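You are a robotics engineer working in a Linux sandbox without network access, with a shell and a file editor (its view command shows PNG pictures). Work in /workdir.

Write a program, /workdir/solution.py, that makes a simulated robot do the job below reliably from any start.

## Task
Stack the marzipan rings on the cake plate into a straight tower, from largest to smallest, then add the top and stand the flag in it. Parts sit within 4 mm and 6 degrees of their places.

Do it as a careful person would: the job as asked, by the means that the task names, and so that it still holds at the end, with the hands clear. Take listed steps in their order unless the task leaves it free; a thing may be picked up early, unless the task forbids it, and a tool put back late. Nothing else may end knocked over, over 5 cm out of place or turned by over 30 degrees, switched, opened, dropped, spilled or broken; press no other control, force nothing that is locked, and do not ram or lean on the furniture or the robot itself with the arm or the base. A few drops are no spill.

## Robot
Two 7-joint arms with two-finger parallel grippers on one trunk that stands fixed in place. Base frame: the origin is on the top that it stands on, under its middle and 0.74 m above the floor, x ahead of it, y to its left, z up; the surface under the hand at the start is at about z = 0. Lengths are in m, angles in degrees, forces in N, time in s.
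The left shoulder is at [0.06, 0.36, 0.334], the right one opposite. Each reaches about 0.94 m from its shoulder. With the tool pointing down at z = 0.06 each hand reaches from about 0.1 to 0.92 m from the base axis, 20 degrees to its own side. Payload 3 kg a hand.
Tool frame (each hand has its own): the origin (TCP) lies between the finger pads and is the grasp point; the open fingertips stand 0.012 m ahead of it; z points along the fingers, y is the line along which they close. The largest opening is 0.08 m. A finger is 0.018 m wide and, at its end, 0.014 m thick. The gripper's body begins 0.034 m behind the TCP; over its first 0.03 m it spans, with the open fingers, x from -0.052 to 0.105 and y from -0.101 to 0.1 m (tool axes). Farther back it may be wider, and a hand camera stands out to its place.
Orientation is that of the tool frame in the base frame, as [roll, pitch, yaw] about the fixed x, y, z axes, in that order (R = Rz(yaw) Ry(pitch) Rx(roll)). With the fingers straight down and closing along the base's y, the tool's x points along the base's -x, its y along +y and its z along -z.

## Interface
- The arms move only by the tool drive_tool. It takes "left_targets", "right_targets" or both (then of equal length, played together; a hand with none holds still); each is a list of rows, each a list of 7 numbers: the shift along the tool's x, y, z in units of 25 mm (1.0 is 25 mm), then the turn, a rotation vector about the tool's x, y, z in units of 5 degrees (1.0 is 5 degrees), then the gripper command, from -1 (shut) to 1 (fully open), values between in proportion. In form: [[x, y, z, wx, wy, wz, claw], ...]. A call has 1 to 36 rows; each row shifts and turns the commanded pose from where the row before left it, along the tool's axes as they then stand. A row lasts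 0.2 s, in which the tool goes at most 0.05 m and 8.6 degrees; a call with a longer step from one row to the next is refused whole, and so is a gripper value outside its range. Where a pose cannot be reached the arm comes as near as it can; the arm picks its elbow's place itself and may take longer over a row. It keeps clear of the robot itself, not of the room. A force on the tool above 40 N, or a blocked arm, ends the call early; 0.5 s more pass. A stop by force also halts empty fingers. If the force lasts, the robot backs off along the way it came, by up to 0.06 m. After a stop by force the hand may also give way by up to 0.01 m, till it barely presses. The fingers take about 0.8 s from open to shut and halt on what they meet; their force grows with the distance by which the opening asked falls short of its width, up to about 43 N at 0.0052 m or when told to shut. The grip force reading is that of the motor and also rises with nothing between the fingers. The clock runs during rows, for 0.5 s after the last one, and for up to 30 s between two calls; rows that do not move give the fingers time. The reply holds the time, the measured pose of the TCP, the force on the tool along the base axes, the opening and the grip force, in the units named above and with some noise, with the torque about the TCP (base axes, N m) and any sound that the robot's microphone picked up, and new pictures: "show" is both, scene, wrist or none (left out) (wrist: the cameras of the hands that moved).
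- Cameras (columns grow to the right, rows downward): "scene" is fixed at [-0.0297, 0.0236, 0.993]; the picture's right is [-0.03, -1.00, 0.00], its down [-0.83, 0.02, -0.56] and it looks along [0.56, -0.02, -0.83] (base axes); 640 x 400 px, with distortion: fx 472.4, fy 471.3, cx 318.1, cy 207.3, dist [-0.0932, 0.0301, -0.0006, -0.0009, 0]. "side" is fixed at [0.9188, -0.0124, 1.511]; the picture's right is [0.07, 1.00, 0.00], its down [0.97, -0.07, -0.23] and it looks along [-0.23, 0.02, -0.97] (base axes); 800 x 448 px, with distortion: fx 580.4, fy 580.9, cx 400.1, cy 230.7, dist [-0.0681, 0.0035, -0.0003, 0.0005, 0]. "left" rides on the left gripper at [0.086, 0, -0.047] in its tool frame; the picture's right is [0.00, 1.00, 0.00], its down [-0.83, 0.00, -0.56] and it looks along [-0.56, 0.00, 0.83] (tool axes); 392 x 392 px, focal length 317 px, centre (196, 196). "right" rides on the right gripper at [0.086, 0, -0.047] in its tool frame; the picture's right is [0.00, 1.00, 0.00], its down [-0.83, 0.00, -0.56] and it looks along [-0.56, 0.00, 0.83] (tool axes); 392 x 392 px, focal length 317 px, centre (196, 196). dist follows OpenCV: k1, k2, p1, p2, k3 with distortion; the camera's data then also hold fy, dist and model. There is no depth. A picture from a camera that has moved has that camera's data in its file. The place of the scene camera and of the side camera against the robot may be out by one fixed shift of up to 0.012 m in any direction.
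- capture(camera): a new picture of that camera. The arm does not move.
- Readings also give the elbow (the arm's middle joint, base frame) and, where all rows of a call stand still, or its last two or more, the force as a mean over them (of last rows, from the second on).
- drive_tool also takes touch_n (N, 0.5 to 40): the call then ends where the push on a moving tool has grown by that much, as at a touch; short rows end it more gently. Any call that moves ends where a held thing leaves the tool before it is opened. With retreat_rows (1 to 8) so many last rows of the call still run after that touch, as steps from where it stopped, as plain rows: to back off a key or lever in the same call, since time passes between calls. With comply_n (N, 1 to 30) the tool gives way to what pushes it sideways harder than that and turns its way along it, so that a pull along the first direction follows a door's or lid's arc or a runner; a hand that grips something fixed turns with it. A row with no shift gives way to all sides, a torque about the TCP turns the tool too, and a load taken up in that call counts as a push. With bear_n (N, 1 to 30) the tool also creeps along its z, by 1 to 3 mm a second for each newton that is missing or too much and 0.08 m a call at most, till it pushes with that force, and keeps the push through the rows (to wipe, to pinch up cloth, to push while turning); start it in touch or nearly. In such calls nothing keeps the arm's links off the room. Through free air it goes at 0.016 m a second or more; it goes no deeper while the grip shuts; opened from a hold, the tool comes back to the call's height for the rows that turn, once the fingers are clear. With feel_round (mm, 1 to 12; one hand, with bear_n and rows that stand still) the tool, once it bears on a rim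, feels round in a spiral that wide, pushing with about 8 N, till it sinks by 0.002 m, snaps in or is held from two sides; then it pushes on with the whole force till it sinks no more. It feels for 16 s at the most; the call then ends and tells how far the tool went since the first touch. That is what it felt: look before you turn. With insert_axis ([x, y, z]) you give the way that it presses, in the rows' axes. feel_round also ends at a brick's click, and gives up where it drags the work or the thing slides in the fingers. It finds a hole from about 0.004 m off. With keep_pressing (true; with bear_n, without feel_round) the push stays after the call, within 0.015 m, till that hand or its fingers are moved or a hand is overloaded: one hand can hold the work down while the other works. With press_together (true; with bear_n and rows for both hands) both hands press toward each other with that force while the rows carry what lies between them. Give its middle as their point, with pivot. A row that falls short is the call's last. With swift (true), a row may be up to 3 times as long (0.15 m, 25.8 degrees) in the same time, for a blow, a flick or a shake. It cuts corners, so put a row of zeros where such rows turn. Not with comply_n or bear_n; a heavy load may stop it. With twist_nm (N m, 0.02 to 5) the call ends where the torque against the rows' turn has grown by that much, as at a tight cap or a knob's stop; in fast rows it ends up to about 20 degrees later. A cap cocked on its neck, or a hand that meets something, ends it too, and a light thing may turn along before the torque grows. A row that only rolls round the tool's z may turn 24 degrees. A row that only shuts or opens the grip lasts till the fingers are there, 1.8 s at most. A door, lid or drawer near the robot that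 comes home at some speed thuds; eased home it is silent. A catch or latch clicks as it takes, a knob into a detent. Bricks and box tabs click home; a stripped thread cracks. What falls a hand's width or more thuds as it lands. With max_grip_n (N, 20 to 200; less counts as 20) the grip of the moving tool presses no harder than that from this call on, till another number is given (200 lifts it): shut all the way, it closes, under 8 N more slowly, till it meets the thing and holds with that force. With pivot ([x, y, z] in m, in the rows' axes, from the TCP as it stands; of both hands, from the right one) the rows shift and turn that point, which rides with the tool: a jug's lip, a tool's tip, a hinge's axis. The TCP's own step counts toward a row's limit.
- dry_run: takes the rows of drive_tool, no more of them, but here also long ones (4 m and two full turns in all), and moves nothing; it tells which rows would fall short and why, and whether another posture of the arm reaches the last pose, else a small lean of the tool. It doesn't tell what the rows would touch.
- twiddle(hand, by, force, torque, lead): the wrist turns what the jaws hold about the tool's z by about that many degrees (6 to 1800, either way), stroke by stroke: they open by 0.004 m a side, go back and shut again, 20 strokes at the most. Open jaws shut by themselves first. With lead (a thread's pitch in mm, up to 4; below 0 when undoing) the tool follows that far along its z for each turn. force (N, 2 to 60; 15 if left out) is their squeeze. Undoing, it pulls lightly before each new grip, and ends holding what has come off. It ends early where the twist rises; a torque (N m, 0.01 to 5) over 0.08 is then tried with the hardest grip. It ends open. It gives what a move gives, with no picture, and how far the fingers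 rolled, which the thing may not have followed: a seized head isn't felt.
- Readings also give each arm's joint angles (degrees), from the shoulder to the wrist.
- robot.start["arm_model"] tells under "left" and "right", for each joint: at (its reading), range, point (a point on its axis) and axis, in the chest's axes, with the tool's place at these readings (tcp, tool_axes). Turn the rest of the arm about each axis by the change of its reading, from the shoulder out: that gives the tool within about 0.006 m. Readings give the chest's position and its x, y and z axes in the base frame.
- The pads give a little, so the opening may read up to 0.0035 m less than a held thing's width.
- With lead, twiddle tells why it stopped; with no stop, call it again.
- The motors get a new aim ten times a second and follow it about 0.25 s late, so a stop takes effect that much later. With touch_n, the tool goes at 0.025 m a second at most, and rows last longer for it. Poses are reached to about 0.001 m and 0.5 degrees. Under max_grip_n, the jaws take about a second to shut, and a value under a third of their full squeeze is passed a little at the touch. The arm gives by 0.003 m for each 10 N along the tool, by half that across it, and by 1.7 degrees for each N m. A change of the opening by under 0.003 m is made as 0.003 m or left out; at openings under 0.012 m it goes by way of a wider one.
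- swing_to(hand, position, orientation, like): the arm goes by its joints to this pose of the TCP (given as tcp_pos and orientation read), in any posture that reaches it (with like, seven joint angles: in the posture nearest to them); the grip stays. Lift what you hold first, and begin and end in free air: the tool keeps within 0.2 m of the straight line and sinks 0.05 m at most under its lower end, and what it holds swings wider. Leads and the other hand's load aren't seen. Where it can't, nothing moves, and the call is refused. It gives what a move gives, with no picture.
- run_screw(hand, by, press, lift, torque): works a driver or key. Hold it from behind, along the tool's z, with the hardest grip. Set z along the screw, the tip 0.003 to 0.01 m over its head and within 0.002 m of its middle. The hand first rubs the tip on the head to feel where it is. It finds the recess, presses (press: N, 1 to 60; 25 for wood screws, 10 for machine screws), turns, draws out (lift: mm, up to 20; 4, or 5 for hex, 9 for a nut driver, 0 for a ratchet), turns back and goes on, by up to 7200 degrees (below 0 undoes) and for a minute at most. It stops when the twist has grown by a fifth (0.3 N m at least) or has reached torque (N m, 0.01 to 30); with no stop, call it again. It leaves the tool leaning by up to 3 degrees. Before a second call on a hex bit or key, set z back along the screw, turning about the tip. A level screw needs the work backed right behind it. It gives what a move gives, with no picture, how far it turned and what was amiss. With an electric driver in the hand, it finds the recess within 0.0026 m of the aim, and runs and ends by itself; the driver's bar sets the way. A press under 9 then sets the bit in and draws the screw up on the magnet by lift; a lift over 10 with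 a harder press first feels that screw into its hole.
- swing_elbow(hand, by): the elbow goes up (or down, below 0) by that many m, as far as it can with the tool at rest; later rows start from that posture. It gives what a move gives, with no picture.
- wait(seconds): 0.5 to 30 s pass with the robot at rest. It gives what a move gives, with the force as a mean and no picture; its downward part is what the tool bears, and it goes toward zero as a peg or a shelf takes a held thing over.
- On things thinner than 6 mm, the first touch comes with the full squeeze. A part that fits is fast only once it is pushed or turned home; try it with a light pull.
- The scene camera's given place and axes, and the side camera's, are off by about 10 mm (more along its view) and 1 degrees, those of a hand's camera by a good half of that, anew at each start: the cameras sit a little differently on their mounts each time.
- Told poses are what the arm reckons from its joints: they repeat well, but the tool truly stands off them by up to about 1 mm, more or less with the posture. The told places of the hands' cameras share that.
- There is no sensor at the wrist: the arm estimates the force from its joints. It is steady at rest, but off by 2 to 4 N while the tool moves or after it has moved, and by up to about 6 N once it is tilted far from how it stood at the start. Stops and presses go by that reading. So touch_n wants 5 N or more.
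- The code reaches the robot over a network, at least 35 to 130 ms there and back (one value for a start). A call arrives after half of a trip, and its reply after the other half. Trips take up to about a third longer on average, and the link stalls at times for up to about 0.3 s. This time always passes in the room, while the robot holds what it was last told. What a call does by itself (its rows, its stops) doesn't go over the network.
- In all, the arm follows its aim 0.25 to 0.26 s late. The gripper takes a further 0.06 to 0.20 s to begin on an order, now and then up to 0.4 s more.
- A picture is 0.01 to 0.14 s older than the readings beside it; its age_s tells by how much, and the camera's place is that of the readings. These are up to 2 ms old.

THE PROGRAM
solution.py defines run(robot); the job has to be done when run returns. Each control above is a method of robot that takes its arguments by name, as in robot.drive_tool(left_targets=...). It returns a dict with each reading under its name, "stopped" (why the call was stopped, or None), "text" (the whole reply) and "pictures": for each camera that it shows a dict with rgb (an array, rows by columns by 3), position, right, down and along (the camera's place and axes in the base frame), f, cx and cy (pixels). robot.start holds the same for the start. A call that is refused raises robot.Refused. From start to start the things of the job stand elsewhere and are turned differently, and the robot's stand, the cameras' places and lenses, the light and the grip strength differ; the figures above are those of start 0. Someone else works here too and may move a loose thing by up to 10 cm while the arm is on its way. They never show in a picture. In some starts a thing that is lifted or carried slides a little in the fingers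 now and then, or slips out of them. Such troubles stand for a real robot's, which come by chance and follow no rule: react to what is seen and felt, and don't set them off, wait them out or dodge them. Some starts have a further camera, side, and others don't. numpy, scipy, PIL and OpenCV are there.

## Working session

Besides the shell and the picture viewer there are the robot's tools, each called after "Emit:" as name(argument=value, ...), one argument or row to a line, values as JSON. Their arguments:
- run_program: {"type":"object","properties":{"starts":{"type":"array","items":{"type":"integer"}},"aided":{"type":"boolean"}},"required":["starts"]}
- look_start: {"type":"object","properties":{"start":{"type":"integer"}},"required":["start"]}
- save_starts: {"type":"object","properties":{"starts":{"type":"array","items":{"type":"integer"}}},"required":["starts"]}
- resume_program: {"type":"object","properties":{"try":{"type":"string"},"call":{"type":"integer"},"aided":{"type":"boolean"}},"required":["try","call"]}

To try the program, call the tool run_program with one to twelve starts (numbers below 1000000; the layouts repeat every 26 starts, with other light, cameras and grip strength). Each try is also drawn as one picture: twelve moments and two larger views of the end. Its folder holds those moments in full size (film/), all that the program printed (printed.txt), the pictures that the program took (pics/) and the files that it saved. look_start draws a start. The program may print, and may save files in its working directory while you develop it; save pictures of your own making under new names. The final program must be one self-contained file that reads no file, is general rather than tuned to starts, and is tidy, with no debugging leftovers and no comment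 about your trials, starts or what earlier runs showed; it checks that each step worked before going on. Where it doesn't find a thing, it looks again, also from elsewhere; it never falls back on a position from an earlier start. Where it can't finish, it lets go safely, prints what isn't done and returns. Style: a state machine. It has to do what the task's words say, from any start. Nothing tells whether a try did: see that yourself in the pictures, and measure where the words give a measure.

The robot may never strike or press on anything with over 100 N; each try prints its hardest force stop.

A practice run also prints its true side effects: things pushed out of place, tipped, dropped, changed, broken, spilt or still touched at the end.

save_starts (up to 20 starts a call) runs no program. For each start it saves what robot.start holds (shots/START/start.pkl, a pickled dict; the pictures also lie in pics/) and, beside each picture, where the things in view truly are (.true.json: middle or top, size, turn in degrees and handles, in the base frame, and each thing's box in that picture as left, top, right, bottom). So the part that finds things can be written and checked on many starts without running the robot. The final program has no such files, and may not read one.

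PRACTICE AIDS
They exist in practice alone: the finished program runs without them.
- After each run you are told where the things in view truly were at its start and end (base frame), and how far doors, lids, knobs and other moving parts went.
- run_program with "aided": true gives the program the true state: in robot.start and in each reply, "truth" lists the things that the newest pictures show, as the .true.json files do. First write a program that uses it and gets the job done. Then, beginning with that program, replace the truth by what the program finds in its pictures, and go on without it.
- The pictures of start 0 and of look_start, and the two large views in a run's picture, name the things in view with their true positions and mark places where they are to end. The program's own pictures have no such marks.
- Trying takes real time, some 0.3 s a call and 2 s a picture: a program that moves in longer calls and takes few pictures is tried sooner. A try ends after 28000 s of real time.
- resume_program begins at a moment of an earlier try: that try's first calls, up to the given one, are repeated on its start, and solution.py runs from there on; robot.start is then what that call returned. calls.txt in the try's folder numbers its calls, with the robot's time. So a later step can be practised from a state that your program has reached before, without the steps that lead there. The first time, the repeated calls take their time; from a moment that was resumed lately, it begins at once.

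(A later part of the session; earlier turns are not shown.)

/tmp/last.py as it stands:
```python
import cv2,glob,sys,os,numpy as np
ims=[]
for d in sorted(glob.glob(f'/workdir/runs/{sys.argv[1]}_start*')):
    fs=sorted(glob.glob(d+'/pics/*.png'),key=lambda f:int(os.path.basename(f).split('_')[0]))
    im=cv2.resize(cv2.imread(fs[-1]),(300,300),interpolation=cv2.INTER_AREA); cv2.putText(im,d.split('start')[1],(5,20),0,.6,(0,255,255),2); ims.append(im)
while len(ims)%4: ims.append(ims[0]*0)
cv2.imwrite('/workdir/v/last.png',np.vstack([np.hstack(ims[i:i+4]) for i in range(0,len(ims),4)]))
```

Emit:
run_program(
  starts=[1048,1049],
)

```text
start 1048: the program ran to its end; ended at 455 s after 185 calls; force stops 0; side effects: none; picture: runs/052_start1048/film.png
truly, at the start (base frame, m): blue-rimmed cake plate middle [0.471, -0.012, 0.02], turned 11.0 degrees; marzipan ring middle [0.382, -0.407, 0.017], turned 88.0 degrees; marzipan ring middle [0.459, 0.213, 0.02], turned 5.0 degrees; marzipan ring middle [0.638, -0.421, 0.02], turned -135.0 degrees; marzipan ring middle [0.445, 0.381, 0.02], turned -60.0 degrees; marzipan ring middle [0.43, -0.187, 0.02], turned 91.0 degrees; marzipan ring middle [0.642, 0.339, 0.02], turned -21.0 degrees; marzipan ring middle [0.585, -0.209, 0.02], turned 91.0 degrees; marzipan ring middle [0.598, 0.226, 0.02], turned 91.0 degrees; marzipan ring middle [0.695, -0.135, 0.02], turned -174.0 degrees; marzipan ring middle [0.594, 0.145, 0.02], turned -175.0 degrees; marzipan top middle [0.665, -0.054, 0.024], turned 144.0 degrees; cake flag middle [0.651, 0.068, 0.064], turned 91.0 degrees; cake board middle [0.527, -0.005, 0.013], turned 91.0 degrees; ring cake leaflet middle [0.186, -0.028, 0.133], turned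 92.0 degrees
truly, at the end (base frame, m): blue-rimmed cake plate middle [0.471, -0.012, 0.02], turned 11.0 degrees; marzipan ring middle [0.471, -0.012, 0.031], turned 88.0 degrees; marzipan ring middle [0.471, -0.012, 0.048], turned -11.0 degrees; marzipan ring middle [0.471, -0.013, 0.065], turned -135.0 degrees; marzipan ring middle [0.471, -0.013, 0.082], turned -63.0 degrees; marzipan ring middle [0.471, -0.013, 0.099], turned 91.0 degrees; marzipan ring middle [0.471, -0.012, 0.116], turned -24.0 degrees; marzipan ring middle [0.471, -0.013, 0.133], turned 91.0 degrees; marzipan ring middle [0.471, -0.013, 0.15], turned 91.0 degrees; marzipan ring middle [0.47, -0.014, 0.167], turned -173.0 degrees; marzipan ring middle [0.47, -0.015, 0.184], turned -169.0 degrees; marzipan top middle [0.471, -0.013, 0.205], turned 150.0 degrees; cake flag middle [0.471, 0.01, 0.248], turned 91.0 degrees
truly, parts that move: gift tray left inner wall turns from 90 (shut) to 0 (open) degrees: -0 at the start, -0 to -0 on the way, -0 at the end
145 mm ring: in place, 0.2 mm and 0.3 degrees off
135 mm ring: in place, 1.1 mm and 0.2 degrees off
125 mm ring: in place, 0.7 mm and 0.2 degrees off
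115 mm ring: in place, 0.5 mm and 0.2 degrees off
105 mm ring: in place, 1.1 mm and 0.1 degrees off
95 mm ring: it slipped out of the fingers
95 mm ring: in place, 0.9 mm and 0.1 degrees off
85 mm ring: in place, 0.9 mm and 0.1 degrees off
75 mm ring: in place, 1.1 mm and 0.1 degrees off
65 mm ring: in place, 0.7 mm and 0.0 degrees off
55 mm ring: in place, 0.7 mm and 0.0 degrees off
top: in place, 0.3 mm and 0.0 degrees off
flag: in place, 0.2 mm and 4.5 degrees off
The tower is complete.

start 1049: the program ran to its end; ended at 414 s after 171 calls; force stops 0; side effects: none; picture: runs/052_start1049/film.png
truly, at the start (base frame, m): blue-rimmed cake plate middle [0.467, -0.003, 0.02], turned 90.0 degrees; marzipan ring middle [0.363, -0.366, 0.02], turned -32.0 degrees; marzipan ring middle [0.421, 0.182, 0.02], turned 90.0 degrees; marzipan ring middle [0.631, -0.408, 0.02], turned 59.0 degrees; marzipan ring middle [0.373, 0.382, 0.02], turned 44.0 degrees; marzipan ring middle [0.407, -0.173, 0.02], turned -176.0 degrees; marzipan ring middle [0.621, 0.405, 0.02], turned -53.0 degrees; marzipan ring middle [0.569, -0.207, 0.02], turned 90.0 degrees; marzipan ring middle [0.579, 0.25, 0.02], turned -142.0 degrees; marzipan ring middle [0.638, -0.127, 0.02], turned 90.0 degrees; marzipan ring middle [0.678, 0.217, 0.02], turned -1.0 degrees; marzipan top middle [0.675, -0.031, 0.024], turned -122.0 degrees; cake flag middle [0.637, 0.07, 0.064], turned 90.0 degrees; cake board middle [0.512, -0.003, 0.013], turned 90.0 degrees
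truly, at the end (base frame, m): blue-rimmed cake plate middle [0.467, -0.003, 0.02], turned 90.0 degrees; marzipan ring middle [0.467, -0.003, 0.031], turned -32.0 degrees; marzipan ring middle [0.467, -0.003, 0.048], turned 61.0 degrees; marzipan ring middle [0.467, -0.003, 0.065], turned 59.0 degrees; marzipan ring middle [0.467, -0.003, 0.082], turned 29.0 degrees; marzipan ring middle [0.467, -0.004, 0.099], turned -175.0 degrees; marzipan ring middle [0.468, -0.003, 0.116], turned -53.0 degrees; marzipan ring middle [0.467, -0.004, 0.133], turned 91.0 degrees; marzipan ring middle [0.466, -0.002, 0.15], turned -142.0 degrees; marzipan ring middle [0.468, -0.004, 0.167], turned 90.0 degrees; marzipan ring middle [0.467, -0.002, 0.184], turned -2.0 degrees; marzipan top middle [0.467, -0.004, 0.205], turned -122.0 degrees; cake flag middle [0.467, 0.02, 0.248], turned 90.0 degrees
truly, parts that move: settle lid turns from 0 (shut) to 97 (open) degrees: -0 at the start, -0 to -0 on the way, -0 at the end
145 mm ring: in place, 0.5 mm and 0.3 degrees off
135 mm ring: in place, 0.5 mm and 0.2 degrees off
125 mm ring: in place, 0.3 mm and 0.2 degrees off
115 mm ring: in place, 0.5 mm and 0.1 degrees off
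105 mm ring: in place, 1.0 mm and 0.2 degrees off
95 mm ring: in place, 1.5 mm and 0.0 degrees off
85 mm ring: in place, 0.1 mm and 0.0 degrees off
75 mm ring: in place, 1.4 mm and 0.0 degrees off
65 mm ring: in place, 0.7 mm and 0.0 degrees off
55 mm ring: in place, 0.3 mm and 0.0 degrees off
top: in place, 0.7 mm and 0.0 degrees off
flag: in place, 0.7 mm and 4.4 degrees off
The tower is complete.
```

```bash
cd /workdir; md5sum solution.py runs/049_start1024/solution.py runs/050_start1047/solution.py runs/052_start1049/solution.py; grep -c "slipped" runs/049_start*/printed.txt runs/050_start*/printed.txt runs/052_start*/printed.txt | grep -v ":0"; sed -i 's#glob.glob(f./workdir/runs/{sys.argv\[1\]}_start\*.)#glob.glob(f"/workdir/runs/{sys.argv[1]}_start*")#; s/(300,300)/(250,250)/; s/%4/%5/; s/i+4/i+5/; s/len(ims),4/len(ims),5/' /tmp/last.py; python3 /tmp/last.py '05[02]'
```

```text
80b9529b579469a97539f1beff6a94bb  solution.py
80b9529b579469a97539f1beff6a94bb  runs/049_start1024/solution.py
80b9529b579469a97539f1beff6a94bb  runs/050_start1047/solution.py
80b9529b579469a97539f1beff6a94bb  runs/052_start1049/solution.py
runs/049_start1028/printed.txt:1
runs/049_start1029/printed.txt:1
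runs/049_start1033/printed.txt:1
runs/050_start1036/printed.txt:1
runs/050_start1037/printed.txt:1
runs/050_start1040/printed.txt:1
runs/050_start1047/printed.txt:1
runs/052_start1048/printed.txt:1
```

View /workdir/v/last.png

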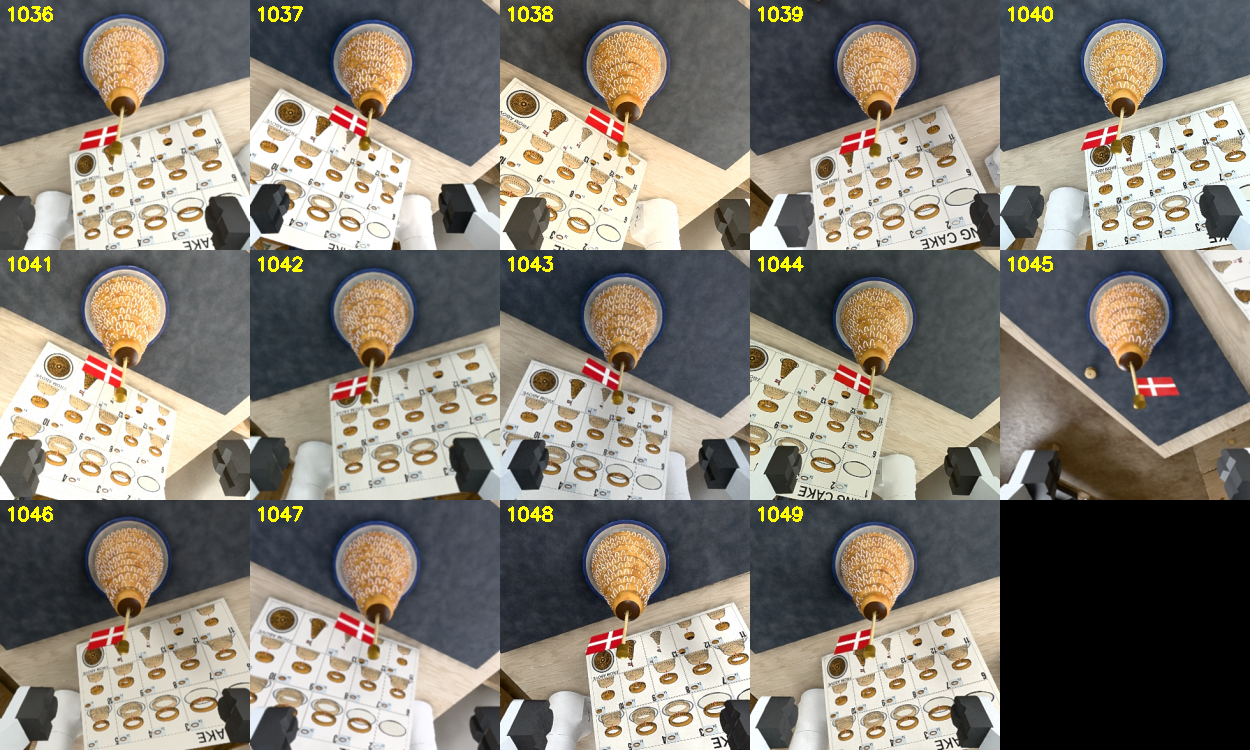

